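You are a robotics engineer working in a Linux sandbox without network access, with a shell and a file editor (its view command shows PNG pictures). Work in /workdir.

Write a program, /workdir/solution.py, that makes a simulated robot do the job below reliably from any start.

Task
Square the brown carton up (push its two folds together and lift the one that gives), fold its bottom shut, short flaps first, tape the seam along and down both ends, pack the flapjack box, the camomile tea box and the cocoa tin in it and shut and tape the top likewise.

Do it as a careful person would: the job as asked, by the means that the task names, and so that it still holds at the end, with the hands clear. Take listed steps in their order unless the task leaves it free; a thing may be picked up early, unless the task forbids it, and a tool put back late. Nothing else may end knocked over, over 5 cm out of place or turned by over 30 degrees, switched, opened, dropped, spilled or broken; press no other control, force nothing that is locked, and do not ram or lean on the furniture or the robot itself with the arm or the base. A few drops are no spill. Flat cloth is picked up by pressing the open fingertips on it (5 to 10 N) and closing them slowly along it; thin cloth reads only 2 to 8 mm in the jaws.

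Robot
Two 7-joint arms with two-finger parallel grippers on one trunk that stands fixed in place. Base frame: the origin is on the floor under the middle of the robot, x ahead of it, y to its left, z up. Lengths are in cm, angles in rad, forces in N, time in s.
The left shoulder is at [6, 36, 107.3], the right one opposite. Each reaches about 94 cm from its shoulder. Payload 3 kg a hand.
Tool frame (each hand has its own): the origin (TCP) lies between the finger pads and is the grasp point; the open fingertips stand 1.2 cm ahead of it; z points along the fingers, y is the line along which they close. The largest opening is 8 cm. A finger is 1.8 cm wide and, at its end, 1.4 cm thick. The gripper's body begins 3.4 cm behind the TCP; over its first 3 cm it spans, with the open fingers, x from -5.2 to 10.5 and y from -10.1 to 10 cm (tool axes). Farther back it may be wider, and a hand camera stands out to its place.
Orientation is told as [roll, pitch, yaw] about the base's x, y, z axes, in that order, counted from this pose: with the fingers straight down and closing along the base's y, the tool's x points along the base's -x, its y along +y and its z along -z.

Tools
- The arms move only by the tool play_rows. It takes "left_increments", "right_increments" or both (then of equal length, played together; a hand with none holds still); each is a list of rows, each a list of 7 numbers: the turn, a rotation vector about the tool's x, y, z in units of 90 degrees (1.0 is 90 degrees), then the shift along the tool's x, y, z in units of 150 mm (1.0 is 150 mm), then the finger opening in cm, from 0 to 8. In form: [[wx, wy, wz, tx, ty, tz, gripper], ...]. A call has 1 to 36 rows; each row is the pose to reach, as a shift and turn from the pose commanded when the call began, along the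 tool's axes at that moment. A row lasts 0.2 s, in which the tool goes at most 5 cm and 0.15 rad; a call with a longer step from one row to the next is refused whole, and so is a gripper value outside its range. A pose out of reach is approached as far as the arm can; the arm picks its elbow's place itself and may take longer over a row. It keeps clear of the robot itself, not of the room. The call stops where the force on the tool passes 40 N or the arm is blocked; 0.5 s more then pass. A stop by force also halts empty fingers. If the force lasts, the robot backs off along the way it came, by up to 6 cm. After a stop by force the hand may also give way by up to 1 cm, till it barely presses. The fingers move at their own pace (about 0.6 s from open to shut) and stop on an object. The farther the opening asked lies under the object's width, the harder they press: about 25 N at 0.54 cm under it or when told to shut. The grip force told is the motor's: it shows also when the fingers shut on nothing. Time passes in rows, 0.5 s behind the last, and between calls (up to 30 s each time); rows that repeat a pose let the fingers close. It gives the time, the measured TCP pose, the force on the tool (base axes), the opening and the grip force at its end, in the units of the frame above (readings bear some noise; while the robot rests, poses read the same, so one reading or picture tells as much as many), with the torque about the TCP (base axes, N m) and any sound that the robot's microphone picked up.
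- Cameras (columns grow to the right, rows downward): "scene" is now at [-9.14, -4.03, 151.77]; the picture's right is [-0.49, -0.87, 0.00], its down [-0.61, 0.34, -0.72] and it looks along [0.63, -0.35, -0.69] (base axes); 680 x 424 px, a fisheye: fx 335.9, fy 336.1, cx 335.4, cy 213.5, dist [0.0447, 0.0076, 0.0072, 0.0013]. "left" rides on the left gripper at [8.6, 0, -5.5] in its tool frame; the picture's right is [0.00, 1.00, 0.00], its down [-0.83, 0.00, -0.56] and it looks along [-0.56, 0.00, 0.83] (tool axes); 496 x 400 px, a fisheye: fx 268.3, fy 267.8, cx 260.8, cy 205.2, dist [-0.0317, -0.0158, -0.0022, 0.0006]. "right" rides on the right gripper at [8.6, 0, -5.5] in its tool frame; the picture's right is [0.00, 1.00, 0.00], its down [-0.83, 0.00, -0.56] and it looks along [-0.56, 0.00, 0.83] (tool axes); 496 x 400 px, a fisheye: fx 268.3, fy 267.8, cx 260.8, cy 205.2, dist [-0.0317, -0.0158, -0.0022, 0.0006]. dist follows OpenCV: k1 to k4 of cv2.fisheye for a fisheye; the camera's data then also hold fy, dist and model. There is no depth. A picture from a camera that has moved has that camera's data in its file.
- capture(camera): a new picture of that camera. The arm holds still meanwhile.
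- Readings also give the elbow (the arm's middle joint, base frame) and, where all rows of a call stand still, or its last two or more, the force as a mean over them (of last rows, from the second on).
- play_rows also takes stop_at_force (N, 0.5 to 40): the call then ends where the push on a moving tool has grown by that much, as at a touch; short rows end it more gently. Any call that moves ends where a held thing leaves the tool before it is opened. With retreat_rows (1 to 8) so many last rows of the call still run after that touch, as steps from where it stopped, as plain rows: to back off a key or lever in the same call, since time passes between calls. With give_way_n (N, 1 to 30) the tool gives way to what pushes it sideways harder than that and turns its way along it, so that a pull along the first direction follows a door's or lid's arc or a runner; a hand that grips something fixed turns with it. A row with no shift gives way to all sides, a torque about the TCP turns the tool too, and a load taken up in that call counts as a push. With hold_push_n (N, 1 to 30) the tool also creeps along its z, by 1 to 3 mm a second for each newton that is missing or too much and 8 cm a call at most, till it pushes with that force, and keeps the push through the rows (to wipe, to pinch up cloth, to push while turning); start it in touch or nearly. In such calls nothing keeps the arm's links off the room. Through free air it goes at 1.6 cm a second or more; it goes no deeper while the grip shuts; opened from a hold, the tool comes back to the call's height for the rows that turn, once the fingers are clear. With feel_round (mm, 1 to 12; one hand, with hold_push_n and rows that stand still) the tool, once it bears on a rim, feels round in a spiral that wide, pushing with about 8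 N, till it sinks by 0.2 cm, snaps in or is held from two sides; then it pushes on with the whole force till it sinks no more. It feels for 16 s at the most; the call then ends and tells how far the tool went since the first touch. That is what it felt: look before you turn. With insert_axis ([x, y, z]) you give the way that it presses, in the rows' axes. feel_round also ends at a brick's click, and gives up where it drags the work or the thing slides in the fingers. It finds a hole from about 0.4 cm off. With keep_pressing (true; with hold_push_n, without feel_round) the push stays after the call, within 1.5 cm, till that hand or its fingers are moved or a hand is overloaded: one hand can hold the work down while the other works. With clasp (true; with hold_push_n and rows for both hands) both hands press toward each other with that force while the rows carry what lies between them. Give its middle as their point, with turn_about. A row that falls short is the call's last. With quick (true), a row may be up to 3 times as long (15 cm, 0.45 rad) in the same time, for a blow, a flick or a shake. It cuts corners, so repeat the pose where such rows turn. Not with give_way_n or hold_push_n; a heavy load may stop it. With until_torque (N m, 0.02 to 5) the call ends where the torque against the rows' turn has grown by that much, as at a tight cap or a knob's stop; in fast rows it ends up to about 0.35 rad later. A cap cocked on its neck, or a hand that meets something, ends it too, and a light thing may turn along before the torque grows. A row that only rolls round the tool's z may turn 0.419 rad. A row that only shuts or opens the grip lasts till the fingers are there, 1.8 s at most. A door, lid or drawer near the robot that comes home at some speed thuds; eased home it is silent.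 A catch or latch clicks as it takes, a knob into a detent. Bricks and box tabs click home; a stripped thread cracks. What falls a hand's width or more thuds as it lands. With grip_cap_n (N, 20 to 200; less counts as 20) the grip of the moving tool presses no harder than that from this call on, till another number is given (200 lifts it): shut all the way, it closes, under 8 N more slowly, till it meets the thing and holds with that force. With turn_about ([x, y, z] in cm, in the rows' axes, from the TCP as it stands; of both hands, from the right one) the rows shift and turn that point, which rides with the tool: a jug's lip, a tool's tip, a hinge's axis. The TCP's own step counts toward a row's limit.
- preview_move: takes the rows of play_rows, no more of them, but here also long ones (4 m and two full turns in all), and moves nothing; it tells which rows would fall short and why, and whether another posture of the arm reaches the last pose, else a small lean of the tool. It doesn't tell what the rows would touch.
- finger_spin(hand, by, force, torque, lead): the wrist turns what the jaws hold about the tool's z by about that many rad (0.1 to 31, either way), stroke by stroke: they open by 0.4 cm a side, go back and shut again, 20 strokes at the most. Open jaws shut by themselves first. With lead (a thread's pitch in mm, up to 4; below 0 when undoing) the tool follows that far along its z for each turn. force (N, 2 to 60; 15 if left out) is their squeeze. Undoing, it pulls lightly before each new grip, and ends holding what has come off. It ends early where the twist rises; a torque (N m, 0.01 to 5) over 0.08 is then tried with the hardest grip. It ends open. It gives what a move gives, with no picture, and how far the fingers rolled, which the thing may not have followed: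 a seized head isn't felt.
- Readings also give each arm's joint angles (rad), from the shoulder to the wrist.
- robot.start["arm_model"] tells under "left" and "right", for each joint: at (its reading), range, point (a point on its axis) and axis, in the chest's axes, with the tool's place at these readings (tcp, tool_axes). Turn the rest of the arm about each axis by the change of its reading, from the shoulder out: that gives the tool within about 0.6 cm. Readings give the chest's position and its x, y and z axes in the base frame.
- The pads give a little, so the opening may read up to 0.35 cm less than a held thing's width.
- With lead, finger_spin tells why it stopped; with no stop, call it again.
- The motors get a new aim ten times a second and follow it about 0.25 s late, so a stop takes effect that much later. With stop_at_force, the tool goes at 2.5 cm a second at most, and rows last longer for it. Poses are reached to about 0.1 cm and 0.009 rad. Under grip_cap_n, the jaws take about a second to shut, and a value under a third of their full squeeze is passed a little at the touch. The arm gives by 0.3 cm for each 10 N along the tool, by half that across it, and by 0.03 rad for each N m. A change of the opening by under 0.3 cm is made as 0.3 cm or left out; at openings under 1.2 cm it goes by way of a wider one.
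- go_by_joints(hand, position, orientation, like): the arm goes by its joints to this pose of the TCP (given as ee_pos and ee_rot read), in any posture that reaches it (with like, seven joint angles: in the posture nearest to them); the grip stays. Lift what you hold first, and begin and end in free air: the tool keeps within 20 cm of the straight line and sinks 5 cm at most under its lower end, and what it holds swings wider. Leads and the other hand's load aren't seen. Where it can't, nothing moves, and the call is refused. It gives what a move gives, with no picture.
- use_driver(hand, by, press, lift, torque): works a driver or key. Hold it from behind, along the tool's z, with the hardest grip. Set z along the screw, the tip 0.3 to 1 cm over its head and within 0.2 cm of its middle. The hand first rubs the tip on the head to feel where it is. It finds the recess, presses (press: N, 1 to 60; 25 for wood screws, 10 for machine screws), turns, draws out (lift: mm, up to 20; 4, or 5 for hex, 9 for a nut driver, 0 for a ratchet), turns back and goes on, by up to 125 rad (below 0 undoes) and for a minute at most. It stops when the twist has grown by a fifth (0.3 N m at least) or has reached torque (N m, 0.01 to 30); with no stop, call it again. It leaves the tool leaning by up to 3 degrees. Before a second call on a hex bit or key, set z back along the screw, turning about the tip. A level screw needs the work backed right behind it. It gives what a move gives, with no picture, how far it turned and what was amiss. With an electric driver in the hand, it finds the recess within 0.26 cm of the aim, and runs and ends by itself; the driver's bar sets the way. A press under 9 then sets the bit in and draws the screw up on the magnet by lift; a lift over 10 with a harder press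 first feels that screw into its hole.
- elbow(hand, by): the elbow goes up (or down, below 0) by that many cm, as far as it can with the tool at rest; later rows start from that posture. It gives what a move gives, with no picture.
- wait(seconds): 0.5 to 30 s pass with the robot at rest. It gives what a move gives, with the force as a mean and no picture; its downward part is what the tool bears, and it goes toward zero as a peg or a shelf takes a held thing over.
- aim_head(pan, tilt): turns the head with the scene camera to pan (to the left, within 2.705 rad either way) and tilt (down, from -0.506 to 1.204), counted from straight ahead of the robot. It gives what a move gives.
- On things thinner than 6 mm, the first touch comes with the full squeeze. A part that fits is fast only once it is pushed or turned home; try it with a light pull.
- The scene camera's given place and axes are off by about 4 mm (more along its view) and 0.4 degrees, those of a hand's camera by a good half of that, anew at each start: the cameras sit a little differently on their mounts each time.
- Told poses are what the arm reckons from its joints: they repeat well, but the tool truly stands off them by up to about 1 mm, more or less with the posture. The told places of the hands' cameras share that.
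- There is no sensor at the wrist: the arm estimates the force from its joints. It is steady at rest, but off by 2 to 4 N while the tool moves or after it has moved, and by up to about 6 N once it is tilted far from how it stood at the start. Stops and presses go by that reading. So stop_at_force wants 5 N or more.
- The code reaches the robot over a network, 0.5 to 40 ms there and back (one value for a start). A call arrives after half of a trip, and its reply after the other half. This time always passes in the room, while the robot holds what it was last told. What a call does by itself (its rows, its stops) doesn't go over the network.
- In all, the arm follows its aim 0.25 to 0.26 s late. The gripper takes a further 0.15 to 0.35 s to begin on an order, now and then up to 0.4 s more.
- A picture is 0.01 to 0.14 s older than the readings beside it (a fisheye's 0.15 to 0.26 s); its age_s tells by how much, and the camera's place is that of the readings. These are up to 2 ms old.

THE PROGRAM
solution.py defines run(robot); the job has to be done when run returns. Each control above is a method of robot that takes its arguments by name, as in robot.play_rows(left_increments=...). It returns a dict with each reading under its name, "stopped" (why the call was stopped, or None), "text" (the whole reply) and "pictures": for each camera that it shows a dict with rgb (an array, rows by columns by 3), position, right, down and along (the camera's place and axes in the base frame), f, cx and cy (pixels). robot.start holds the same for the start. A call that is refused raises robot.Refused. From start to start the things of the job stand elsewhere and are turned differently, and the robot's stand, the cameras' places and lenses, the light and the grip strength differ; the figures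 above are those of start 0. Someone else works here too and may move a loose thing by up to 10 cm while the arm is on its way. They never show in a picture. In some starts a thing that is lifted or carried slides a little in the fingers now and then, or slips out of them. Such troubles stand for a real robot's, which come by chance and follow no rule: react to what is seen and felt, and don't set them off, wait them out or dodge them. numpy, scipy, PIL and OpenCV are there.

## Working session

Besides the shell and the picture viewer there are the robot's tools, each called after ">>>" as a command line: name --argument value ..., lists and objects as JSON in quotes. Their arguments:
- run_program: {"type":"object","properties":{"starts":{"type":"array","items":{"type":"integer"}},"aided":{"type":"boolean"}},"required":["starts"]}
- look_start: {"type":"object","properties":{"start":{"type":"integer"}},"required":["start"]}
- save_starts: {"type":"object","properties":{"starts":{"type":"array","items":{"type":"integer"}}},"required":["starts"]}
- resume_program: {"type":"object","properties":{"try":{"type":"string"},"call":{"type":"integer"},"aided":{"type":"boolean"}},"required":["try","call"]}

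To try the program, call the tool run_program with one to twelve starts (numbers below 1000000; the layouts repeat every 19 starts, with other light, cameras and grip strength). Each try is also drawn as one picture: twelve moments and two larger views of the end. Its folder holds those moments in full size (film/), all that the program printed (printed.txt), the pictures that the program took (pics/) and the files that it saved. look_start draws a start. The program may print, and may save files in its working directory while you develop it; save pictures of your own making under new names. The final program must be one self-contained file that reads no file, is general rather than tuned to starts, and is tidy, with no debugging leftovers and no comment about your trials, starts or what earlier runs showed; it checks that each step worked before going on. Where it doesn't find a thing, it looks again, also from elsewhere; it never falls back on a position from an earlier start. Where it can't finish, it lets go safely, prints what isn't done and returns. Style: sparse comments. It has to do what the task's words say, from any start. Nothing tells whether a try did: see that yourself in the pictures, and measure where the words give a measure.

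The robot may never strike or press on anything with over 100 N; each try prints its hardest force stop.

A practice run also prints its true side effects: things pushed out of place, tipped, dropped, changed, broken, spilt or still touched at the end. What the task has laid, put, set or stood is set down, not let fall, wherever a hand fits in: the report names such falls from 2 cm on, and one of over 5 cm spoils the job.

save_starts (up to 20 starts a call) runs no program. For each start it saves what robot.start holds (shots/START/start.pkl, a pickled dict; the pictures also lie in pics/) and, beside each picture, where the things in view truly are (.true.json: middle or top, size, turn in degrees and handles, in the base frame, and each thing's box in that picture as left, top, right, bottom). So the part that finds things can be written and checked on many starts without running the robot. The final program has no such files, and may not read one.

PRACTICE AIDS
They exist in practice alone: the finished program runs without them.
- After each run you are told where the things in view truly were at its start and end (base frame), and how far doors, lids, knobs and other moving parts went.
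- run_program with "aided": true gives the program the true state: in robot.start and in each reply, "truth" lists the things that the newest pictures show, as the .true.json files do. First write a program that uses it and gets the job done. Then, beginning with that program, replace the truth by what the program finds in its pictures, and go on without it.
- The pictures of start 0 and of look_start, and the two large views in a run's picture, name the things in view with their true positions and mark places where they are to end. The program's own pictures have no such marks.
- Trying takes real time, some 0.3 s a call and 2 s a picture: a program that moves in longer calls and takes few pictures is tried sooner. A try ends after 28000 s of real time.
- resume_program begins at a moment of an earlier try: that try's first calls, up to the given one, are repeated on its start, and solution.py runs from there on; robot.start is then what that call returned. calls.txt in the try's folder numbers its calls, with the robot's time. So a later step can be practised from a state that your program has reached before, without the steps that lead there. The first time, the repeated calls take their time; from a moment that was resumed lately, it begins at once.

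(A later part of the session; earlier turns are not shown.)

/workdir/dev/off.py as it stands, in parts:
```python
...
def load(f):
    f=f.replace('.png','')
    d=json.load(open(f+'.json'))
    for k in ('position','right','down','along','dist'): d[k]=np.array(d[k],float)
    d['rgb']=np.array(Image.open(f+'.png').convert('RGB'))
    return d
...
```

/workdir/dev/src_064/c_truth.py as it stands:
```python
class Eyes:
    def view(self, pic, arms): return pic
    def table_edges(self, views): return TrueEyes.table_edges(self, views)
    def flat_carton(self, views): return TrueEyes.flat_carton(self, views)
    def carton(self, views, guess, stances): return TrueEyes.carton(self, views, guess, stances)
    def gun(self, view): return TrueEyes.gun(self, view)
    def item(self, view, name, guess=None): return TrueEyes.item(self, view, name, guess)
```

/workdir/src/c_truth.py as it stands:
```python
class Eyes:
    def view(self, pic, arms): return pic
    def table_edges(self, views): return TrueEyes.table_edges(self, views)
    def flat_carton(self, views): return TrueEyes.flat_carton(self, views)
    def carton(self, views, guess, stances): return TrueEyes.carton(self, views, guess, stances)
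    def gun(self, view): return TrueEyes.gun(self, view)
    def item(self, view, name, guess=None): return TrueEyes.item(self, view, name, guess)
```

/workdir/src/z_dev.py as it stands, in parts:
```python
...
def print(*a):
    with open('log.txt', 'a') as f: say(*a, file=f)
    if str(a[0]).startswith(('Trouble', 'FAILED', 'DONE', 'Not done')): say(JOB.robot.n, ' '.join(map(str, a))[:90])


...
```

```bash
cd /workdir && sed -n 440,880p src/d_job.py; cat src/e_run.py
```

```text
            self.go(box.rim + 13, **{hand: pose_at(first, -1.2)})
            A.move(hand, pose_at(first, 0.4), step=0.4)
            A.move(hand, *[pose_at(a, edge_press(a)) for a in np.linspace(first, max(first, last), 8)], step=0.5)

        if box.flaps['right'] < 30:
            shorts = tip_at(at_height(box.place + t * 3.2, box.rim - 2.5), down(box.yaw - 90), gap=8.0)
            self.go(box.rim + 13, left=shorts + Z * 8)
            A.move('left', shorts + Z * 2.5, step=1)
            A.move('left', shorts, step=0.5)
            press_edge('right', right_at, 42)
            A.move('left', shorts + Z * 4, step=0.7)
            A.travel(left=[shorts + Z * 13, shorts + Z * 15 + t * 9 - s * 4])
        else:
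            press_edge('right', right_at, 42)
        A.move('right', *[right_at(max(a, box.flaps['right']), 0.3) for a in (54, 65)], step=0.6)
        press_edge('left', left_at, 55)
        A.move('right', right_at(77, 0.3, 6.4), right_at(90, 0.3, 5.4), step=0.6)
        A.move('left', left_at(70, 0.15), left_at(82, 0.1), self.seam_hold(box, 0.1, 0.0), step=0.6)
        A.move('left', self.seam_hold(box, 0.1))
        A.move('left', self.seam_hold(box, 1.15), step=0.3)
        require(A.force('left')[2] > 10, 'the long flaps are not held')
        A.move('right', A.aim['right'] + Z * 3, A.aim['right'] + Z * 12 - t * 12, step=2)

    # The tape gun

    def awkward(self, gun):
        """Whether the gun stands on edge, or its tail lies too near the carton or out of reach."""
        hold = self.tail_hold(gun, GUN_READY)[0]
        return (gun.on_edge or clearance(hold, self.carton.blocks()) < 1.5 or
                hold.p[0] > 86 or spare_reach('right', hold) < 0)

    def see_gun(self, pose):
        """Looks at the gun from above a pose, or failing that from afar."""
        gun = None
        if pose:
            hover = pose.opened(8.0) + Z * 14
            self.go(100, right=ASIDE['right'].at(104))
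            self.arms.repose('right', hover.at(100), GUN_JOINTS)
            self.arms.travel(right=[hover])
            gun = self.eyes.gun(self.view('right'))
        self.gun = gun or self.search('tape gun', self.eyes.gun, ['right'])
        return self.gun

    def poke(self, start, end):
        """Brings the right fingertips above a point, leaning so that they can go on to another; gives both poses."""
        blocks = self.carton.blocks()

        def ease(R):
            first, last = tip_at(start, R), tip_at(end, R)
            room = min(clearance(first, blocks + self.gun.blocks()) + 1, clearance(last, blocks),
                       spare_reach('right', first + Z * 4), spare_reach('right', last), 2)
            return room - abs(wrap(yaw_of(R) - 20)) / 200 - R[2, 2]

        R = max((rot(toward(side + 90), tilt) @ down(yaw) for side in (-175, -140, -105)
                 for tilt in (0, 15, 30, 42) for yaw in range(-75, 166, 15)), key=ease)
        first = tip_at(start, R)
        require(spare_reach('right', first) > -1, 'the tape gun is out of reach')
        self.go(100, right=first + Z * 4 - R[:, 2] * 10)
        self.arms.travel(2, right=[first + Z * 4, first + Z * 1.5])
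        return first, tip_at(end, R)

    def rake_gun(self):
        """Draws a flat gun toward open table with the fingertips on its plate or handle."""
        A, gun = self.arms, self.gun
        spot = gun.point(7.6, 1, 5.5) if gun.tilt else gun.point(-2, 0, 4.6)
        stroke = at_height(GUN_READY.point(0) + X * 4 - spot, 0)
        stroke = unit(stroke) * np.clip(np.linalg.norm(stroke), 6, 22)
        require(A.touch('right', self.poke(spot, spot + stroke)[0] - Z * 1.8), 'the fingers missed the tape gun')
        press = A.aim['right'] - Z * 0.4
        self.gun = replace(gun, place=gun.place + stroke)
        A.move('right', press, press + stroke, step=1.2)
        A.travel(right=[A.aim['right'] + Z * 10])

    def topple_gun(self):
        """Tips a gun that stands on edge toward open table."""
        gun = self.gun
        top = gun.point(7.6, 0, 10.9)
        way = min((toward(gun.yaw + k) for k in (90, -90)), key=lambda w: apart(top + w, GUN_READY.point(0, 4)))
        first, last = self.poke(top - way * 5.5 - Z * 2.8, top + way * 4)
        self.arms.move('right', first, last, step=0.8)
        self.gun = Gun(gun.place + way * 9, gun.yaw)
        self.arms.travel(right=[last + Z * 10])

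    def tail_hold(self, gun, goal):
        turn = np.clip(wrap(goal.yaw - gun.yaw), -135, 135)
        yaws = [wrap(gun.yaw + k, MIDDLE_YAW['right']) for k in (0, 180)]
        yaw = min(yaws, key=lambda y: max(abs(y - 45), abs(y + turn - 45), 150))
        return Pose(gun.point(-6, 0, GUN_HEIGHT), down(yaw, -10 if yaw == yaws[0] else 10), 6.0), turn

    def drag_gun(self, goal):
        A, gun = self.arms, self.gun
        hold, turn = self.tail_hold(gun, goal)
        self.go(88, right=hold + Z * 5)
        A.approach('right', hold)
        A.grip('right', 2.25, 0.4)
        ways = []
        for share in np.linspace(0, 1, 9)[1:]:
            self.gun = replace(gun, place=gun.place + (goal.place - gun.place) * share, yaw=gun.yaw + turn * share)
            ways.append(Pose(self.gun.point(-6, 0, GUN_HEIGHT), rot(Z, turn * share) @ hold.R))
        A.move('right', *ways, step=2, turn=0.1)
        A.release('right', 6.0)
        A.travel(right=[ways[-1] + Z * 8])

    def flip_gun(self):
        """Lets the gun swing down from its tail, turns it about its length and lays it down again."""
        A, gun = self.arms, self.gun

        def raised(angle, spin, lift=0.0):
            co, si = cs(angle)
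            return Pose(gun.point(19.4 - 28.7 * co, 0, 28.7 * si + 2.6 * co + lift),
                        down(gun.yaw, -30) @ rot(Z, -spin))

        hold = raised(0, 0).opened(5.0)
        A.travel(right=[hold + Z * 5])
        A.approach('right', hold)
        A.grip('right', 2.25, 0.4, force=20)
        A.move('right', *[raised(a, 0) for a in range(10, 61, 10)], raised(60, 0, 4), step=2.5)
        A.move('right', *[raised(60, spin, 4) for spin in (60, 120, 180)])
        A.move('right', *[raised(a, 180) for a in range(60, -1, -10)], step=2)
        A.release('right', 5.0)
        self.gun = Gun(gun.place, gun.yaw)
        A.travel(right=[A.aim['right'] + Z * 10])

    def bring_gun(self, goal):
        for _ in range(14):
            gun = self.gun or self.see_gun(None)
            ready = gun.lies_at(GUN_READY)
            pose = gun_raised(gun, 0) if ready else self.tail_hold(gun, goal)[0]
            gun = self.see_gun(None if self.awkward(gun) else pose)
            self.gun_home = self.gun_home or gun
            target = GUN_READY if gun.tilt else goal
            if gun.on_edge:
                self.topple_gun()
            elif self.awkward(gun):
                self.rake_gun()
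            elif not gun.lies_at(target):
                self.drag_gun(target)
            elif ready and gun.tilt:
                self.flip_gun()
            elif ready or target is self.gun_home:
                return gun
        raise Trouble('the tape gun does not come to its place')

    def take_gun(self):
        A, gun = self.arms, self.bring_gun(GUN_READY)
        hold = gun_raised(gun, 0).opened(6.0)
        A.travel(right=[hold + Z * 4])
        A.approach('right', hold)
        A.grip('right', 2.25, 0.4)
        self.gun = None
        A.move('right', *[gun_raised(gun, a) for a in (5, 15, 25, 35, 45, 55)], step=2, turn=0.1)

    def roller(self):
        hand = self.arms.aim['right']
        return hand.p + hand.R @ rot(Y, -GUN_PITCH) @ ROLLER

    def lay_gun_down(self):
        """Takes the gun away over the carton, so that it stays above the table, and lays it down nose first."""
        A, box = self.arms, self.carton
        s, t = box.along, box.across
        ways = [gun_raised(GUN_READY, a) for a in (55, 45, 35, 25, 15, 5, 0)]
        if (self.roller() - box.place) @ t > -12:
            clear = A.aim['right'] + s * np.clip((self.roller() - box.place) @ s, -2, 2)
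            above = gun_pose(at_height(self.roller(), box.rim + 3.5), t, 0)
            beside = gun_pose(at_height(box.place + s * 4 - t * 15, box.rim + 3.5), t, 0)
            A.move('right', clear, clear + Z * max(0, box.rim + 3.5 - self.roller()[2]), above, beside, step=3)
        A.move('right', ways[0] + Z * 2, ways[0], step=3, turn=0.1)
        A.move('right', *ways[1:], step=2, turn=0.1)
        A.release('right', 6.0)
        self.gun = GUN_READY
        A.travel(right=[ways[-1] + Z * 12])

    def fetch_gun(self, stance):
        """Brings the gun to the far end while the left hand goes on holding the seam."""
        A, hold = self.arms, self.arms.aim['left']
        for _ in range(6):
            box = self.see_carton(stance, hands=['right'])
            require(box.shut > 75, 'the long flaps are not shut')
            try:
                self.take_gun()
                s, t = box.along, box.across
                end = at_height(box.place + s * 15, box.rim - 0.8)
                A.move('right', gun_pose(at_height(end - t * 22, TABLE + 9), t, 0), gun_pose(end - t * 10, t, -30),
                       gun_pose(end, t, -30), step=3, turn=0.1)
                return box
            except Trouble as trouble:
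                self.recover(trouble, ['right'])
                A.move('left', hold)
        raise Trouble('the tape gun cannot be held')

    def run_tape(self, box):
        """Rolls tape up the far end, along the seam and down the near end, and cuts it."""
        A, s, t = self.arms, box.along, box.across
        top = at_height(box.place, box.rim + 0.22)

        def pose(along, height, lean):
            return gun_pose(top + s * along + Z * height, t, lean)

        def roll(*ways, step=0.5, turn=0.06):
            A.move('right', *[pose(*w) for w in ways], step=step, turn=turn)
            self.note(ways[-1], top, s)

        def feel(*way):
            hold = A.aim['left']
            require(A.touch('right', pose(*way), step=0.1), 'the roller missed the carton')
            A.move('left', hold)
            return (self.roller() - top) @ s, (self.roller() - top) @ Z

        climb = FAR_END[box.stance]
        roll((14, *climb[0]), step=2, turn=0.12)
        A.sync('right')
        wall = feel(10.8, *climb[0])[0]
        for height, lean in climb:
            roll((wall - 0.35, height, lean))
        roll(*[(wall - 1.2 + 0.95 * cs(a)[0], 1.05 * cs(a)[1], lean) for a, lean in ((30, -58), (60, -28), (90, 0))])
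        roll((wall - 1.8, 2.0, 2))
        level = feel(wall - 1.8, -0.6, 2)[1] - 0.35
        roll((wall - 1.8, level, 2), (3, level, 2))

        # The tape holds the flaps now, so the left hand makes way and holds the carton by its edge.
        edges = [tip_at(top + t * 6.3 - s * swing / 10, leaning(toward(box.yaw + 90 + swing), 48), 0.9, 4.0)
                 for swing in (0, 8, 16, 24)]
        edge = next((e for e in edges if spare_reach('left', e) > 5), edges[-1])
        A.move('left', A.aim['left'] + Z * 3, A.aim['left'] + Z * 6 - s * 3 + t * 6, step=1)
        A.travel(left=[edge + Z * 5 + t * 3 - s * 3, edge + Z * 0.6])
        A.move('left', edge - Z * 0.7, step=0.3)
        roll((-4, level, 2), step=0.8)
        roll((-10.5, level, 2), step=0.8)
        roll((-12.3, level + 0.15, 2))
        roll((-13.5, level + 0.15, 20), (-13.9, -0.3, 82), step=1, turn=0.12)
        wall = feel(-10.8, -0.3, 82)[0] + 0.35
        roll((wall, -0.3, 82), (wall, -4.8, 82))
        for lean in (60, 45, 38, 32, 26):
            if not A.heard('snap'):
                roll((wall, -4.8, lean))
        roll((wall - 2, -4.8, 36), step=1, turn=0.12)
        A.both([edge + Z * 8 + t * 3 - s * 3], [pose(wall - 2, 3, 10)], step=2)

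    def note(self, *_):
        pass

    def hold_shut(self, box):
        if box.shut < 80:
            return self.fold_long_flaps(self.fold_short_flaps(box))
        self.go(box.rim + 13, left=self.seam_hold(box, -1.5))
        self.arms.move('left', self.seam_hold(box, 1.15), step=0.3)

    def seal(self, stance):
        for _ in range(4):
            if not self.gun:
                self.bring_gun(GUN_READY)
            box = self.see_carton(stance)
            if box.shut > 80 and not self.eyes.untaped(self.views, box):
                return
            self.hold_shut(box)
            self.run_tape(self.fetch_gun(stance))
            self.lay_gun_down()
        raise Trouble('the tape does not hold')

    # Turning over and packing

    def turn_over(self):
        """Clasps the carton between the hands and rolls it end over end."""
        A, box = self.arms, self.see_carton(BOTTOM_UP, UPRIGHT)
        if box.stance == UPRIGHT:
            return

        def clasp(angle, stand_off, lift=0.0):
            co, si = cs(angle)
            share = angle / 180
            t = toward(box.yaw + (SEAM_YAW - box.yaw) * share + 90)
            height = max(11.5 * co, -7.35 * co) + 11.35 * si + lift
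            middle = box.place + (self.work - box.place) * share + Z * height
            pivot = leaning(rot(Z, 12 * (1 - share) * (box.yaw < SEAM_YAW - 4)) @ t, 60)
            return (tip_at(middle + t * (7.85 + stand_off), pivot, -0.9),
                    tip_at(middle - t * (7.85 + stand_off), frame(t, -Z) @ rot(Z, angle), gap=8.0))

        def play(*states, **options):
            pairs = [clasp(*state) for state in states]
            A.both([p[0] for p in pairs], [p[1] for p in pairs], **options)

        left, right = clasp(0, 2.5)
        self.go(right=ASIDE['right'])
        A.repose('right', right - box.across * 10 + Z * 14, FLIP_JOINTS)
        A.travel(left=[left + Z * 12, left], right=[right + Z * 2 - box.across * 2, right], step=3)
        play((0, 0.5), (0, -0.35), step=0.5)
        require(A.force('left') @ box.across > 3 and A.force('right') @ box.across < -3, 'the carton is not clasped')
        self.carton = Carton(UPRIGHT, self.work, SEAM_YAW)
        play(*[(angle, -0.35, 0.8) for angle in range(0, 181, 5)])
        play((180, -0.35), step=0.4)
        play((180, 3), step=1)
        left, right = clasp(180, 6)
        A.travel(left=[left + Z * 22], right=[right + Z * 22 - self.carton.across * 6])
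        A.repose('right', self.look_pose('right', self.work), LOOK_JOINTS['right'])

    def spread_flaps(self):
        """Bends the long top flaps out of the way."""
        box = self.bring_to_place(UPRIGHT)

        def bending(side, angle):
            return tip_at(box.flap_point(side, -angle, 6, 0), leaning(box.outward(side), 8), 0.9)

        self.go(**{h: bending(h, -10) + Z * 3 for h in HANDS})
        for angles, step in (((-10, 10, 30, 50, 70, 90, 110), 0.8), ((90, 70, 50), 1.0)):
            self.arms.play({h: [bending(h, a) for a in angles] for h in HANDS}, step=step)
        box = self.see_carton(UPRIGHT)
        require(max(box.flaps[h] for h in HANDS) < -40, 'the top flaps are not spread')

    def raise_flaps(self):
        """Pushes the spread flaps up again, from both sides at once."""
        for last in (22, 30, 38, None):
            box = self.see_carton(UPRIGHT)
            if box.shut > -14:
                return
            require(last, 'the top flaps do not come up')

            def pushing(side, angle):
                spot = box.flap_point(side, angle, FLAP) - Z * 1.2 if angle < 0 else box.flap_point(side, angle, 6.3)
                return tip_at(spot, leaning(box.outward(side), max(angle, 0)), -0.9)

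            starts = {h: pushing(h, box.flaps[h]) + box.outward(h) * 2 for h in HANDS}
            self.go(box.rim + 13, **starts)
            self.arms.play({h: [pushing(h, a) for a in np.linspace(box.flaps[h], last, 10)] for h in HANDS}, step=0.8)
            self.arms.play({h: [pushing(h, -25) + box.outward(h) * 2] for h in HANDS}, step=1.5)

    def put_in(self, name):
        A, box = self.arms, self.see_carton(UPRIGHT)
        s, t = box.along, box.across
        self.go(right=ASIDE['right'])
        pitch, offset, aside = PACKING[name]
        hold = self.take(name, [(pitch, offset)], 0.4, 99)
        if not hold:
            self.park(name, 99)
            hold = self.take(name, [(pitch, offset)], 0.4, 99)
        require(hold, f'the {name} cannot be taken')
        _, width, height = self.items[name].size
        R, middle = down(box.yaw - 90, pitch), box.place + t * aside
        under = [i.place[2] + i.size[2] for i in self.inside.values() if i.distance(middle) < 2.6]
        if name == FLAPJACK and not under:
            middle, R = middle - s * 0.6, rot(t, 4.5) @ R
        goal = Pose(at_height(middle + s * 0.2, max(under + [TABLE + 0.5]) + height - 0.4), R, 0.0)
        ways = [hold.opened(0.0) + Z * 2, (goal + t * 24).at(90), (goal + t * 20).at(97), goal.at(97)]
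        A.play({'left': A.unwound('left', ways)})
        A.sync('left')

        # The hand is nearly as long as the carton, so it has to lean to reach an end.
        def leant(angle, lift=0.0):
            co, si = cs(angle)
            spot = middle - s * 6 * si + Z * (0.9 + (height - 0.4) * co + width / 2 * si + lift)
            return Pose(spot, rot(t, angle) @ R)

        if name == TIN or name == FLAPJACK and under:
            A.move('left', goal.at(91), leant(0, 1.5 + 5.6 * bool(under)), step=1.5)
            A.move('left', *[leant(a, 0.8 + (35 - a) / 4 * bool(under)) for a in (12, 24, 35)], leant(35),
                   step=0.6, turn=0.08)
            A.release('left')
            A.move('left', leant(35, 3), leant(18, 3.5), leant(0, 4), step=1, turn=0.1)
        else:
            A.move('left', goal.at(91), goal + Z * 1.5, step=1.5)
            self.set_down(goal, width + 1.2)
        A.move('left', A.aim['left'].at(101), step=2)

    def look_inside(self, name):
        box = self.carton
        self.go(102, left=Pose(at_height(box.place + box.across * 1.3, 102), down(box.yaw - 90, 10), 8.0))
        return self.eyes.packed(self.view('left'), name, box)

    def pack(self):
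        for name in PACKING:
            for _ in range(6):
                if name in self.inside:
                    break
                try:
                    self.put_in(name)
                except Trouble as trouble:
                    self.recover(trouble)
                packed = self.look_inside(name)
                if packed:
                    self.inside[name] = packed
                    del self.items[name]
                else:
                    self.find_item(name)
            require(name in self.inside, f'the {name} is not in the carton')

    def put_gun_back(self):
        self.go(left=ASIDE['left'])
        self.bring_gun(self.gun_home)
        self.go(**ASIDE)

    def recover(self, trouble, hands=HANDS):
        """Puts down what is held, opens the hands and backs them off."""
        print('Trouble:', trouble)
        A = self.arms
        A.sync(*hands)

        def unload():
            if 'right' in hands and A.held['right'] and not self.gun:
                self.lay_gun_down()

        def lower():
            for h in hands:
                if A.held[h]:
                    A.touch(h, A.aim[h].at(TABLE + 1.5), 6, 0.3)

        def let_go():
            A.held.update(dict.fromkeys(hands, 0.0))
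            A.play({h: [A.aim[h].opened(min(8.0, A.width(h) + 1.5))] for h in hands})

        def back_off():
            A.play({h: [A.aim[h] - A.aim[h].R[:, 2] * 2 + Z * 3] for h in hands if A.aim[h].p[2] < 104}, step=1.5)

        def straighten():
            for h in hands:
                if A.aim[h].R[2, 2] > -0.6:
                    A.travel(**{h: [A.aim[h].at(max(A.aim[h].p[2], 106))]})
                    A.repose(h, ASIDE[h], REST_JOINTS)

        for action in (unload, lower, let_go, back_off, straighten):
            with suppress(Trouble, self.robot.Refused):
                action()

    def attempt(self, step):
        for _ in range(4):
            try:
                step()
                return True
            except (Trouble, self.robot.Refused) as trouble:
                self.recover(trouble)
        return False

    def steps(self):
        return [('look round', self.survey), ('clear the table', self.clear_table),
                ('square the carton up', self.square_up),
                ('stand it in place', lambda: self.bring_to_place(BOTTOM_UP)),
                ('shut and tape the bottom', lambda: self.seal(BOTTOM_UP)),
                ('turn the carton over', self.turn_over), ('open its top', self.spread_flaps),
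                ('pack the three things', self.pack), ('raise the top flaps', self.raise_flaps),
                ('shut and tape the top', lambda: self.seal(UPRIGHT)),
                ('put the tape gun back', self.put_gun_back)]



def run(robot):
    job = Job(robot)
    steps = job.steps()
    while steps and job.attempt(steps[0][1]):
        steps.pop(0)
    if not steps:
        print('The carton is packed and taped.')
        return
    print('Not done:', '; '.join(name for name, _ in steps))
    if job.gun_home and len(steps) > 1:
        job.attempt(job.put_gun_back)
    job.attempt(lambda: job.go(**ASIDE))
```

```bash
cd /workdir && cat src/z_dev.py; cat mk.py; cat dev/ed.py
```

```text
import pickle, os, time, traceback
np.set_printoptions(precision=1, suppress=True)
say = print


def print(*a):
    with open('log.txt', 'a') as f: say(*a, file=f)
    if str(a[0]).startswith(('Trouble', 'FAILED', 'DONE', 'Not done')): say(JOB.robot.n, ' '.join(map(str, a))[:90])


def facts(views):
    T = {}
    for v in views:
        v = v if isinstance(v, dict) else v.picture
        T.update({t['name'].replace('brown carton ', ''): t for t in v.get('truth', [])})
    return T


class TrueEyes:
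    def table_edges(self, views):
        p = views[0] if isinstance(views[0], dict) else views[0].picture
        def prof(P):
            d = P - p['position']; x, y, z = d @ p['right'], d @ p['down'], d @ p['along']
            r = np.hypot(x, y); t = np.arctan2(r, z); k = p['dist']
            s = t * (1 + k[0]*t**2 + k[1]*t**4 + k[2]*t**6 + k[3]*t**8) / r
            g = cv2.remap(p['rgb'], (p['f']*x*s+p['cx']).astype('f4'), (p['fy']*y*s+p['cy']).astype('f4'), 1).astype(float).mean(2)
            return np.log(np.median(g, 1))
        xs = np.arange(43, 58, .2); ys = np.arange(28, 60, .2)
        g = prof(np.stack(np.broadcast_arrays(xs[:, None], np.arange(-10, 28, .5)[None], 74.), -1)); f = xs[2:-2][np.argmax(g[4:]-g[:-4])]
        g = prof(np.stack(np.broadcast_arrays(np.arange(57, 85, .5)[None], ys[:, None], 74.), -1)); l = ys[2:-2][np.argmax((g[:-4]-g[4:]) > 0.15)+1]
        return f, l

    def flat_carton(self, views):
        c = TrueEyes.carton(self, views, None, [LYING])
        return c

    def carton(self, views, guess, stances):
        T = facts(views)
        if TRUTH and 'brown carton' not in T: T = {**facts([JOB.arms.picture('scene')]), **T}
        c = T.get('brown carton')
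        if not c: return None
        skew = next((T[k]['now'] if 'back' not in k else 180 - T[k]['now'] for k in ('left wall', 'right wall', 'back wall') if k in T), 87)
        p = V(*c['centre'][:2], TABLE)
        if c['tilt'] < 30: return Carton(LYING, p, c['yaw'], skew)
        up = c['centre'][2] < 83
        a = toward(c['yaw']); n = toward(c['yaw'] + (-90 if up else 90))
        M = p + a * 7.5 * cs(skew)[0] + n * 7.67
        end = 'top' if up else 'bottom'
        names = dict(right='front', left='back', near='right' if up else 'left', far='left' if up else 'right')
        flaps = {k: T.get(f'{v} {end} flap', {}).get('now', 90) for k, v in names.items()}
        return Carton(UPRIGHT if up else BOTTOM_UP, M, wrap(c['yaw'] + 180 * up), skew, flaps)

    def gun(self, view):
        g = facts([view]).get('red tape gun')
        if not g: return None
        u = toward(g['yaw']); v = toward(g['yaw'] + 90); c = V(*g['centre'][:2], TABLE)
        over = (V(*g['handles'][0]) - c) @ v > 0
        return Gun(c - 4.2 * u + (1.5 if over else -1.5) * v, g['yaw'], 90 if 45 < g['tilt'] < 135 else 180 * int(over))

    def item(self, view, name, guess=None):
        t = facts([view]).get(name)
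        if not t: return None
        L, W, H = SIZES[name]
        if 45 < t['tilt'] < 135: W, H = H, W
        return Block(V(*t['centre'][:2], TABLE), t['yaw'], (L, W, H), name)


class Counting:
    def __init__(self, robot, n):
        self.r, self.n, self.Refused, self.start, self.stage = robot, n, robot.Refused, robot.start, ''
    def __getattr__(self, name):
        def call(**kw):
            self.n += 1
            out = getattr(self.r, name)(**kw)
            if name == 'capture':
                pic = out['pictures'][kw['camera']]; pic['truth'] = out.get('truth', [])
                pic['camera'], pic['call'], pic['stage'] = kw['camera'], self.n, self.stage
                pic['reply'] = {k: v for k, v in JOB.arms.reply.items() if k.startswith(('left_', 'right_'))}
                pic['guess'] = repr(JOB.carton)
                pickle.dump({**pic, 'rgb': cv2.imencode('.png', pic['rgb'])[1]}, open('%03d_%s.pkl' % (self.n, kw['camera']), 'wb'))
            elif 'out of reach' in out['text']:
                print('  SHORT', self.n, [l[:20] + l[55:] for l in out['text'].split('\n') if 'out of reach' in l])
            if name == 'play_rows' and TRACE[0] <= self.n <= TRACE[1]:
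                self.n += 1; c = TrueEyes.carton(None, [self.r.capture(camera='scene')], None, None)
                print('   T', self.n, [f.name + ':%d' % f.lineno for f in traceback.extract_stack() if f.name not in ('move', 'play', 'both', 'call', 'travel')][-1], brief(c), V(*out['left_contact_force']), V(*out['right_contact_force']))
            if name != 'capture' and out['stopped'] and 'as was asked' not in out['stopped']: print('  STOP', self.n, out['stopped'][:110])
            return out
        return call


def brief(x):
    if isinstance(x, Carton): return '%s (%.1f,%.1f) %.1f sk%.0f %s' % (x.stance, *x.place[:2], x.yaw, x.skew, ' '.join('%s%.0f' % (k[0], v) for k, v in x.flaps.items()))
    if isinstance(x, Gun): return '(%.1f,%.1f) %.1f %s' % (*x.place[:2], x.yaw, 'TILT %d' % x.tilt if x.tilt else '')
    if isinstance(x, Block): return '%s (%.1f,%.1f) %.0f h%.1f' % (x.name[:4], *x.place[:2], x.yaw, x.size[2])
    return str(np.round(x, 1) if isinstance(x, tuple) else x)


def logged(name):
    f = getattr(Eyes, name)
    def g(self, *a, **k):
        t0 = time.process_time(); out = f(self, *a, **k); extra = ''
        first = a[0] if isinstance(a[0], list) else [a[0]]
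        if facts(first) and not TRUTH and hasattr(TrueEyes, name): extra = ' | true ' + brief(getattr(TrueEyes, name)(self, *a, **k))
        print(' ', JOB.robot.n, name, '%.2f' % getattr(self, 'score', 0), brief(out) if out is None or not isinstance(out, (int, np.integer)) else out, extra, '%.0fs' % (time.process_time() - t0) if time.process_time() - t0 > 3 else '')
        return out
    setattr(Eyes, name, g)


def note(self, way, top, s):
    A = self.arms; m = A.measured('right'); q = m.p + m.R @ rot(Y, -GUN_PITCH) @ ROLLER - top; F = A.force('right')
    T = rot(Y, GUN_PITCH) @ m.R.T @ V(*A.reply['right_torque'])
    snd = ' '.join(l for l in A.reply['text'].split('\n') if 'heard' in l)
    print('    %.1f,%.1f,%d d%.2f,%.2f F%.0f,%.0f T%.2f w%.2f L%.0f %s' % (*way, q @ s - way[0], q[2] - way[1], F @ s, F[2], T[2], A.width('right'), A.force('left')[2], 'r' * snd.count('rip') + 'S' * snd.count('snap')))


def run(robot):
    global JOB
    for n in ('table_edges', 'flat_carton', 'carton', 'gun', 'item', 'untaped', 'packed'):
        if hasattr(Eyes, n): logged(n)
    Job.note = note
    recover = Job.recover
    def rec(job, trouble, *a):
        print('  at', job.robot.n, [f.name + ':%d' % f.lineno for f in traceback.extract_tb(trouble.__traceback__)][:6], job.arms.force('left'), job.arms.force('right'), job.arms.width('left'), job.arms.width('right'), job.arms.aim['left'].p, job.arms.aim['right'].p)
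        job.robot.capture(camera='scene'); recover(job, trouble, *a)
    Job.recover = rec
    grip = Arms.grip
    def gr(A, hand, *a, **k):
        try: grip(A, hand, *a, **k)
        finally: print('    grip', hand, A.width(hand), A.reply[hand + '_grip_force'])
    Arms.grip = gr
    JOB = job = Job(Counting(robot, RESUME['call'] if RESUME else 0))
    first = 0
    if RESUME:
        first = RESUME['stage']
        for k, v in eval(RESUME['state'], {**globals(), 'array': np.array, 'np': np}).items(): setattr(job, k, v)
        for h in HANDS: job.arms.aim[h].gap = job.arms.width(h) if job.arms.width(h) < 7.7 else 8.0
    for i, (name, step) in enumerate(job.steps()):
        if i < first or i > LAST: continue
        job.robot.stage = name
        with np.printoptions(precision=3):
            state = repr({k: v for k, v in vars(job).items() if k not in ('robot', 'arms', 'eyes', 'views', 'lookouts', 'unload')})
        open('stages.txt', 'a').write(repr(dict(stage=i, call=job.robot.n, state=state)) + '\n')
        print('==', i, name, job.robot.n)
        for attempt in range(TRIES):
            try:
                step(); break
            except (Trouble, robot.Refused) as trouble:
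                job.recover(trouble)
        else:
            print('FAILED', name); return
    print('DONE', job.robot.n)
import sys, argparse
p=argparse.ArgumentParser(); p.add_argument('--truth',action='store_true'); p.add_argument('--resume',nargs=2); p.add_argument('--last',type=int,default=99); p.add_argument('--tries',type=int,default=3); p.add_argument('--final',action='store_true'); p.add_argument('--extra'); p.add_argument('--trace',nargs=2,type=int,default=[0,0])
a=p.parse_args(); R=lambda f: open('/workdir/src/'+f).read()
s=R('a_base.py')+R('b_things.py')+R('c_truth.py' if a.truth else 'c_see.py')+R('d_job.py')
if a.final: s+=R('e_run.py')
else:
    res=None
    if a.resume:
        res=[r for r in map(eval,open(f'/workdir/runs/{a.resume[0]}/stages.txt')) if r['stage']==int(a.resume[1])][0]; print('resume at call',res['call'])
    s+=f'TRACE, TRUTH, RESUME, LAST, TRIES = {a.trace}, {a.truth}, {res!r}, {a.last}, {a.tries}\n'+R('z_dev.py')
    if a.extra: s+=open(a.extra).read()
open('/workdir/solution.py','w').write(s); compile(s,'solution.py','exec')
def edit(p, *pairs):
    p='/workdir/src/'+p; s=open(p).read()
    for a,b in pairs:
        if isinstance(a,tuple): i=s.index(a[0]); a=s[i:s.index(a[1],i)]
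        assert s.count(a)==1,(s.count(a),a)
        s=s.replace(a,b)
    open(p,'w').write(s)
```

```bash
cd /workdir && ls runs | tail -12; d=$(ls -d runs/068*3); echo $d; ls $d | head -5; grep -n -A14 "== 7" $d/log.txt | cut -c1-200; head -3 $d/calls.txt | cut -c1-300
```

```text
067_start16
067_start17
067_start18
067_start6
068_start10
068_start11
068_start12
068_start3
068_start4
068_start7
068_start8
068_start9
runs/068_start3
004_left.pkl
005_right.pkl
009_left.pkl
019_left.pkl
029_left.pkl
70:== 7 pack the three things 288
71-  292 carton 1.23 upright (62.1,-3.3) -28.1 sk88 r-58 l-57 f4 n2  | true upright (62.0,-3.0) -29.0 sk87 r-58 l-57 n-0 f0 4s
72-  296 item 0.55 coco (56.1,31.2) 0 h5.6  | true coco (56.0,31.2) -139 h5.6 
73-    grip left 5.31 18.4
74-  308 packed 0.55 coco (55.7,0.6) 0 h5.6  
75-  312 carton 1.21 upright (62.2,-3.3) -28.3 sk87 r-57 l-54 f4 n0  | true upright (62.0,-3.1) -28.0 sk87 r-58 l-57 n-0 f-0 4s
76-  316 item 0.73 flap (65.8,30.8) 92 h4.2  | true flap (65.8,30.9) 92 h4.2 
77-    grip left 4.6 19.0
78-  327 packed 0.94 flap (61.8,-3.4) 61 h4.2  
79-  331 carton 1.15 upright (62.2,-3.3) -27.9 sk88 r-57 l-54 f4 n2  | true upright (62.0,-3.1) -28.0 sk87 r-58 l-57 n-0 f-0 3s
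80-  335 item 0.80 camo (75.0,31.1) 91 h4.8  | true camo (75.0,31.4) 90 h4.8 
81-    grip left 5.06 17.5
82-  346 packed 1.36 camo (62.4,-3.3) 62 h4.8  
83-== 8 raise the top flaps 346
84-  350 carton 1.11 upright (62.3,-3.4) -28.2 sk88 r-58 l-54 f4 n-2  | true upright (62.0,-3.1) -28.0 sk87 r-58 l-57 n-0 f-0 3s
1 1.1 s aim_head
2 2.9 s play_rows
3 3.9 s wait
```

```bash
cd /workdir && d=$(ls -d runs/068*12); grep -n -B2 -A30 "== 1 " $d/log.txt | cut -c1-220 | head -50; d=$(ls -d runs/068*10); grep -n -A22 "== 2 " $d/log.txt | cut -c1-220
```

```text
7-  8 item 0.70 flap (78.8,17.4) 79 h4.2  | true flap (79.1,17.5) 79 h4.2 
8-  8 item 0.81 camo (82.7,-3.2) 6 h4.8  | true camo (83.0,-2.9) 4 h4.8 
9:== 1 clear the table 8
10-  12 item 0.59 flap (79.0,17.6) 79 h4.2  | true flap (79.1,17.5) 79 h4.2 
11-    grip left 4.6 17.5
12-  22 item 1.07 coco (60.0,7.1) 0 h5.6  | true coco (60.0,7.1) 84 h5.6 
13-    grip left 5.38 17.8
14-  32 item 1.14 camo (82.8,-2.9) 5 h4.8  | true camo (83.0,-2.9) 4 h4.8 
15-  SHORT 33 ['left hand out of rean: row 11 (row 11: the arm is stretched; short by 0.2 cm and 0.157 rad)']
16-  at 33 ['clear_table:962', 'park:926', 'take:887', 'go:806', 'travel:222', 'play:1776'] [-0.6  0.7 -0.3] [ 0.6  0.4 -0.7] 7.98 8.0 [79.5 -3.3 88. ] [ 56. -42. 108.]
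17-Trouble: the left hand fell short
18-  39 item 0.80 camo (82.5,-3.9) 2 h4.8  | true camo (83.0,-2.9) 4 h4.8 
19-  SHORT 40 ['left hand out of rean: row 2 (row 2: the arm is stretched; short by 0.2 cm and 0.087 rad)']
20-  at 40 ['clear_table:962', 'park:926', 'take:887', 'go:806', 'travel:222', 'play:1776'] [ 0.8  0.2 -0.6] [ 0.8  1.4 -0.8] 7.98 8.0 [79.3 -3.  92.8] [ 58. -42. 113.]
21-Trouble: the left hand fell short
22-  46 item 0.81 camo (82.5,-3.9) 2 h4.8  | true camo (83.0,-2.9) 4 h4.8 
23-  SHORT 47 ['left hand out of rean: row 2 (row 2: the arm is stretched; short by 0.7 cm and 0.14 rad)']
24-  at 47 ['clear_table:962', 'park:926', 'take:887', 'go:806', 'travel:222', 'play:1776'] [ 1.6  0.6 -0.1] [ 0.4  0.8 -0.2] 7.98 8.0 [79.  -2.7 97.9] [ 58. -42. 113.]
25-Trouble: the left hand fell short
26-  SHORT 50 ['left hand out of rean: row 2 (row 2: the arm is stretched; short by 1.1 cm and 0.0 rad)']
27-  53 item 0.81 camo (82.5,-3.9) 2 h4.8  | true camo (83.0,-2.9) 4 h4.8 
28-  SHORT 54 ['left hand out of rean: row 2 (row 2: the arm is stretched; short by 0.6 cm and 0.105 rad)']
29-  at 54 ['clear_table:962', 'park:926', 'take:887', 'go:806', 'travel:222', 'play:1776'] [ 1.2 -1.8 -0.3] [ 1.   0.9 -0.9] 7.98 8.0 [78.7 -2.5 99. ] [ 57.9 -42.  113. ]
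30-Trouble: the left hand fell short
31-  SHORT 57 ['left hand out of rean: row 2 (row 2: the arm is stretched; short by 0.7 cm and 0.0 rad)']
32-  60 item 0.81 camo (82.5,-4.0) 182 h4.8  | true camo (83.0,-2.9) 4 h4.8 
33-  SHORT 61 ['left hand out of rean: row 2 (row 2: the arm is stretched; short by 0.7 cm and 0.105 rad)']
34-  at 61 ['clear_table:962', 'park:926', 'take:887', 'go:806', 'travel:222', 'play:1776'] [ 0.2  0.2 -1.1] [ 0.6 -0.4 -0.1] 7.98 8.0 [ 78.4  -2.4 100.7] [ 58. -42. 113.]
35-Trouble: the left hand fell short
36-  SHORT 64 ['left hand out of rean: row 1 (row 1: the arm is stretched; short by 0.5 cm and 0.0 rad)']
37-  67 item 0.80 camo (82.5,-4.0) 182 h4.8  | true camo (83.0,-2.9) 4 h4.8 
38-  SHORT 68 ['left hand out of rean: row 2 (row 2: the arm is stretched; short by 0.6 cm and 0.087 rad)']
39-  at 68 ['clear_table:962', 'park:926', 'take:887', 'go:806', 'travel:222', 'play:1776'] [-1.2 -0.2 -3. ] [ 0.7  0.3 -0.6] 7.98 8.0 [ 78.2  -2.3 101.2] [ 58. -42. 113.]
15:== 2 square the carton up 36
16-  39 flat_carton 1.37 lying (65.4,-16.9) -49.1 sk2   | true lying (65.6,-16.6) -49.0 sk2  
17-  SHORT 40 ['left hand out of rean: row 12 (row 12: the arm would meet the other arm; short by 0.8 cm and 0.017 rad)']
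18-  at 40 ['run:1758', 'square_up:1084', 'slide_flat:1001', 'go:806', 'travel:222', 'play:1776'] [ 0.1  2.1 -1. ] [ 1.8 -0.8  1. ] 3.01 2.98 [ 61.8 -11.2  90.2] [ 79.1 -32.8  77.6]
19-Trouble: the left hand fell short
20-  46 flat_carton 1.36 lying (65.4,-16.9) -49.1 sk2   | true lying (65.6,-16.6) -49.0 sk2  
21-  SHORT 47 ['left hand out of rean: row 12 (row 12: the arm would meet the other arm; short by 0.5 cm and 0.017 rad)']
22-  at 47 ['run:1758', 'square_up:1084', 'slide_flat:1001', 'go:806', 'travel:222', 'play:1776'] [1.4 2.  1.2] [1.7 1.2 1.1] 3.01 3.01 [ 61.8 -11.4  90.1] [ 79.1 -32.7  77.6]
23-Trouble: the left hand fell short
24-  53 flat_carton 1.37 lying (65.4,-16.9) -49.1 sk2   | true lying (65.6,-16.6) -49.0 sk2  
25-  SHORT 54 ['left hand out of rean: row 13 (row 13: the arm would meet the other arm; short by 3.2 cm and 0.0 rad)']
26-  at 54 ['run:1758', 'square_up:1084', 'slide_flat:1001', 'go:806', 'travel:222', 'play:1776'] [-0.4  1.9  0.7] [ 0.9 -0.8  0.4] 3.01 3.01 [ 61.9 -11.9  90.1] [ 79.1 -32.8  77.6]
27-Trouble: the left hand fell short
28-  60 flat_carton 1.36 lying (65.3,-16.8) -49.1 sk2   | true lying (65.6,-16.6) -49.0 sk2  
29-  67 flat_carton 1.33 lying (66.0,-10.4) -92.7 sk2   | true lying (66.4,-10.1) -93.0 sk2  
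30-  92 carton 1.10 lying (68.0,-9.0) -85.4 sk87   | true lying (68.1,-8.6) -86.0 sk86  6s
31-    grip right 0.32 39.2
32-  106 carton 1.25 bottom up (66.4,-9.7) -90.0 sk83 r-2 l-2 f51 n0  | true bottom up (66.3,-9.5) -90.0 sk84 r0 l-2 n0 f47 6s
33-== 3 stand it in place 106
34-  110 carton 1.28 bottom up (66.4,-9.7) -89.6 sk82 r-2 l-2 f51 n0  | true bottom up (66.3,-9.5) -90.0 sk84 r0 l-2 n0 f47 4s
35-    grip right 0.32 38.9
36-  121 carton 1.30 bottom up (62.0,-3.3) -28.6 sk84 r2 l-2 f51 n-2  | true bottom up (62.0,-3.2) -28.0 sk83 r-0 l-4 n0 f47 4s
37-== 4 shut and tape the bottom 121
```

```bash
cd /workdir && python - <<'E'
import pickle,glob,numpy as np
np.set_printoptions(precision=2,suppress=True)
for f in ['068_start10/041_scene.pkl','068_start10/048_scene.pkl','068_start10/055_scene.pkl','068_start12/034_scene.pkl']:
    p=pickle.load(open('runs/'+f,'rb'))['reply']
    print(f)
    for h in ('left','right'): print(' ',h,p[h+'_ee_pos'],p[h+'_ee_rot'],p[h+'_joint angles'],p[h+'_elbow'])
E
sed -n 317,325p runs/068_start3/calls.txt; cat dev/v.py; sed -n 1,60p dev/kin.py; python dev/v.py 2 1 068_start10:41 068_start3:327
```

```text
068_start10/041_scene.pkl
  left [61.8, -11.23, 90.18] [0.009, -0.307, 0.691] [0.497, 0.78, 0.361, 1.407, -0.651, 1.061, 1.796] [29.01, 20.2, 124.41]
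  right [79.2, -32.76, 77.65] [0.004, 0.002, 0.715] [-0.03, 0.974, 0.098, 1.346, -0.106, 0.831, -0.618] [36.68, -36.09, 118.31]
068_start10/048_scene.pkl
  left [61.75, -11.41, 90.12] [0.007, -0.307, 0.697] [0.522, 0.778, 0.332, 1.403, -0.63, 1.052, 1.794] [28.7, 19.9, 124.3]
  right [79.07, -32.69, 77.62] [0.0, 0.004, 0.712] [-0.059, 0.972, 0.138, 1.353, -0.159, 0.831, -0.586] [36.69, -36.69, 118.41]
068_start10/055_scene.pkl
  left [61.86, -11.92, 90.07] [-0.002, -0.312, 0.707] [0.536, 0.789, 0.321, 1.384, -0.628, 1.054, 1.805] [28.7, 19.51, 124.0]
  right [79.23, -32.74, 77.58] [-0.004, 0.0, 0.716] [-0.113, 0.984, 0.209, 1.346, -0.239, 0.834, -0.55] [36.79, -37.82, 118.11]
068_start12/034_scene.pkl
  left [79.55, -3.33, 88.02] [0.012, -0.152, -1.066] [0.431, 1.319, 0.161, 0.464, -0.086, 1.229, -0.581] [35.1, 21.21, 107.3]
  right [55.99, -41.99, 107.98] [0.0, 0.0, 0.0] [-0.04, -0.138, -0.075, 2.204, -0.012, 1.075, -0.11] [9.8, -36.81, 139.71]
317 714.8 s play_rows
318 718.8 s play_rows
319 720.5 s play_rows
320 724.2 s play_rows
321 727.3 s play_rows
322 728.7 s play_rows
323 729.8 s play_rows
324 732.4 s play_rows
325 733.7 s play_rows
import sys, glob, pickle, os, cv2, numpy as np
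from PIL import Image, ImageDraw
def loadp(f):
    p=pickle.load(open(f,'rb'))
    if 'rgb' in p: p['rgb']=cv2.imdecode(p['rgb'],1)
    else:
        d=os.path.dirname(f); A=sorted(glob.glob(d+'/*.pkl')); B=[b for b in sorted(glob.glob(d+'/pics/*.png')) if not os.path.basename(b).startswith('000')]
        p['rgb']=np.array(Image.open(B[A.index(f)]).convert('RGB'))
    return p
def find(run,n): return glob.glob(f'/workdir/runs/{run}*/{int(n):03d}_*.pkl')[0]
def tile(ims,cols,sc=1.0,out='/tmp/a.png',labels=None):
    ims=[Image.fromarray(i).resize((int(i.shape[1]*sc),int(i.shape[0]*sc)),Image.LANCZOS) for i in ims]
    w=max(i.width for i in ims); h=max(i.height for i in ims)
    M=Image.new('RGB',(w*cols,h*((len(ims)+cols-1)//cols)))
    for k,im in enumerate(ims):
        if labels: ImageDraw.Draw(im).text((3,3),labels[k],fill=(255,255,0))
        M.paste(im,((k%cols)*w,(k//cols)*h))
    M.save(out)
if __name__=='__main__':
    if os.path.exists('/tmp/a.png'): os.remove('/tmp/a.png')
    ims=[];L=[]
    for a in sys.argv[3:]:
        if ':' in a: run,a=a.split(':')
        if a[0]=='f': im=np.array(Image.open(glob.glob(f'/workdir/runs/{run}*/film/{int(a[1:]):02d}_*')[0]).convert('RGB')); im=cv2.resize(im,(496,im.shape[0]*496//im.shape[1]),interpolation=cv2.INTER_AREA)
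        else:
            p=loadp(find(run,a)); im=p['rgb'][24:,100:596] if p['camera']=='scene' else p['rgb'][::-1,::-1]
        ims.append(np.ascontiguousarray(im)); L.append(run+':'+a)
    tile(ims,int(sys.argv[1]),float(sys.argv[2]),labels=L)
import pickle, sys
sys.path.insert(0,'/workdir/dev')
from lib import *
S=pickle.load(open('/workdir/shots/1/start.pkl','rb'))
M=S['arm_model']; CH=V(0,0,107.3)
def rv(a,t):
    K=np.array([[0,-a[2],a[1]],[a[2],0,-a[0]],[-a[1],a[0],0]])
    return np.eye(3)+np.sin(t)*K+(1-np.cos(t))*K@K
class Kin:
    def __init__(s,h):
        m=M[h]; s.h=h
        s.at=np.array(m['at']); s.rng=np.array(m['range']); s.pt=np.array(m['point'])+CH
        s.ax=np.array([unit(a) for a in m['axis']]); s.tcp=np.array(m['tcp'])+CH
        s.R=Rot.from_matrix(np.array(m['tool_axes']).T).as_matrix()
    def fk(s,q,full=False):
        R=np.eye(3); t=np.zeros(3); P=[];Ax=[]
        for i in range(7):
            P.append(R@s.pt[i]+t); Ax.append(R@s.ax[i])
            Ri=rv(s.ax[i],q[i]-s.at[i]); t=R@(s.pt[i]-Ri@s.pt[i])+t; R=R@Ri
        p=R@s.tcp+t; Rt=R@s.R
        return (p,Rt,np.array(P),np.array(Ax)) if full else (p,Rt)
    def ik(s,p,R,q0,pull=None,it=80,margin=0.08):
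        q=np.array(q0,float); lo,hi=s.rng[:,0]+margin,s.rng[:,1]-margin
        for k in range(it):
            pp,RR,P,Ax=s.fk(q,True)
            e=np.r_[(p-pp)/30,Rot.from_matrix(R@RR.T).as_rotvec()]
            J=np.vstack([np.cross(Ax,pp-P).T/30,Ax.T])
            Ji=J.T@np.linalg.inv(J@J.T+1e-3*np.eye(6))
            dq=Ji@e
            if k<it-10:
                u=(2*q-lo-hi)/(hi-lo); g=-0.25*u**7
                if pull is not None: g=g+0.1*(pull-q)
                dq+=(np.eye(7)-Ji@J)@g
            n=np.abs(dq).max()
            if n>0.3: dq*=0.3/n
            q=np.clip(q+dq,lo,hi)
        pp,RR=s.fk(q)
        return q,np.linalg.norm(p-pp),np.degrees(angle_between(R,RR))
    def margin(s,q): return np.minimum(q-s.rng[:,0],s.rng[:,1]-q)
    def sols(s,p,R,n=24,seed=0):
        rg=np.random.default_rng(seed); out=[]
        for i in range(n):
            q0=s.at if i==0 else rg.uniform(s.rng[:,0],s.rng[:,1])*0.7+0.3*s.rng.mean(1)
            q,e,a=s.ik(p,R,q0)
            if e<0.1 and a<0.5 and all(np.abs(q-o).max()>0.5 for o in out): out.append(q)
        return out
    def show(s,q,tag=''):
        p,R,P,_=s.fk(q,True)
        print(tag,s.h[0],'q',np.round(q,2),'m%.2f@%d'%(s.margin(q).min(),s.margin(q).argmin()+1),'elbow',np.round(P[3]),'wrist',np.round(P[4]))
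K={h:Kin(h) for h in ('left','right')}
def track(h,poses,q0=None,verbose=True,names=None):
    k=K[h]
    if q0 is None:
        S_=k.sols(*poses[0]); 
        if not S_: print(h,'no start'); return
        q0=min(S_,key=lambda q:np.abs(q-k.at)[:3].sum())
    q=q0
    for i,(p,R) in enumerate(poses):
        q,e,a=k.ik(p,R,q)
        if verbose: k.show(q,'%s %s'%(names[i] if names else i,'' if e<0.1 and a<0.5 else 'FAIL %.1f %.0f'%(e,a)))
```

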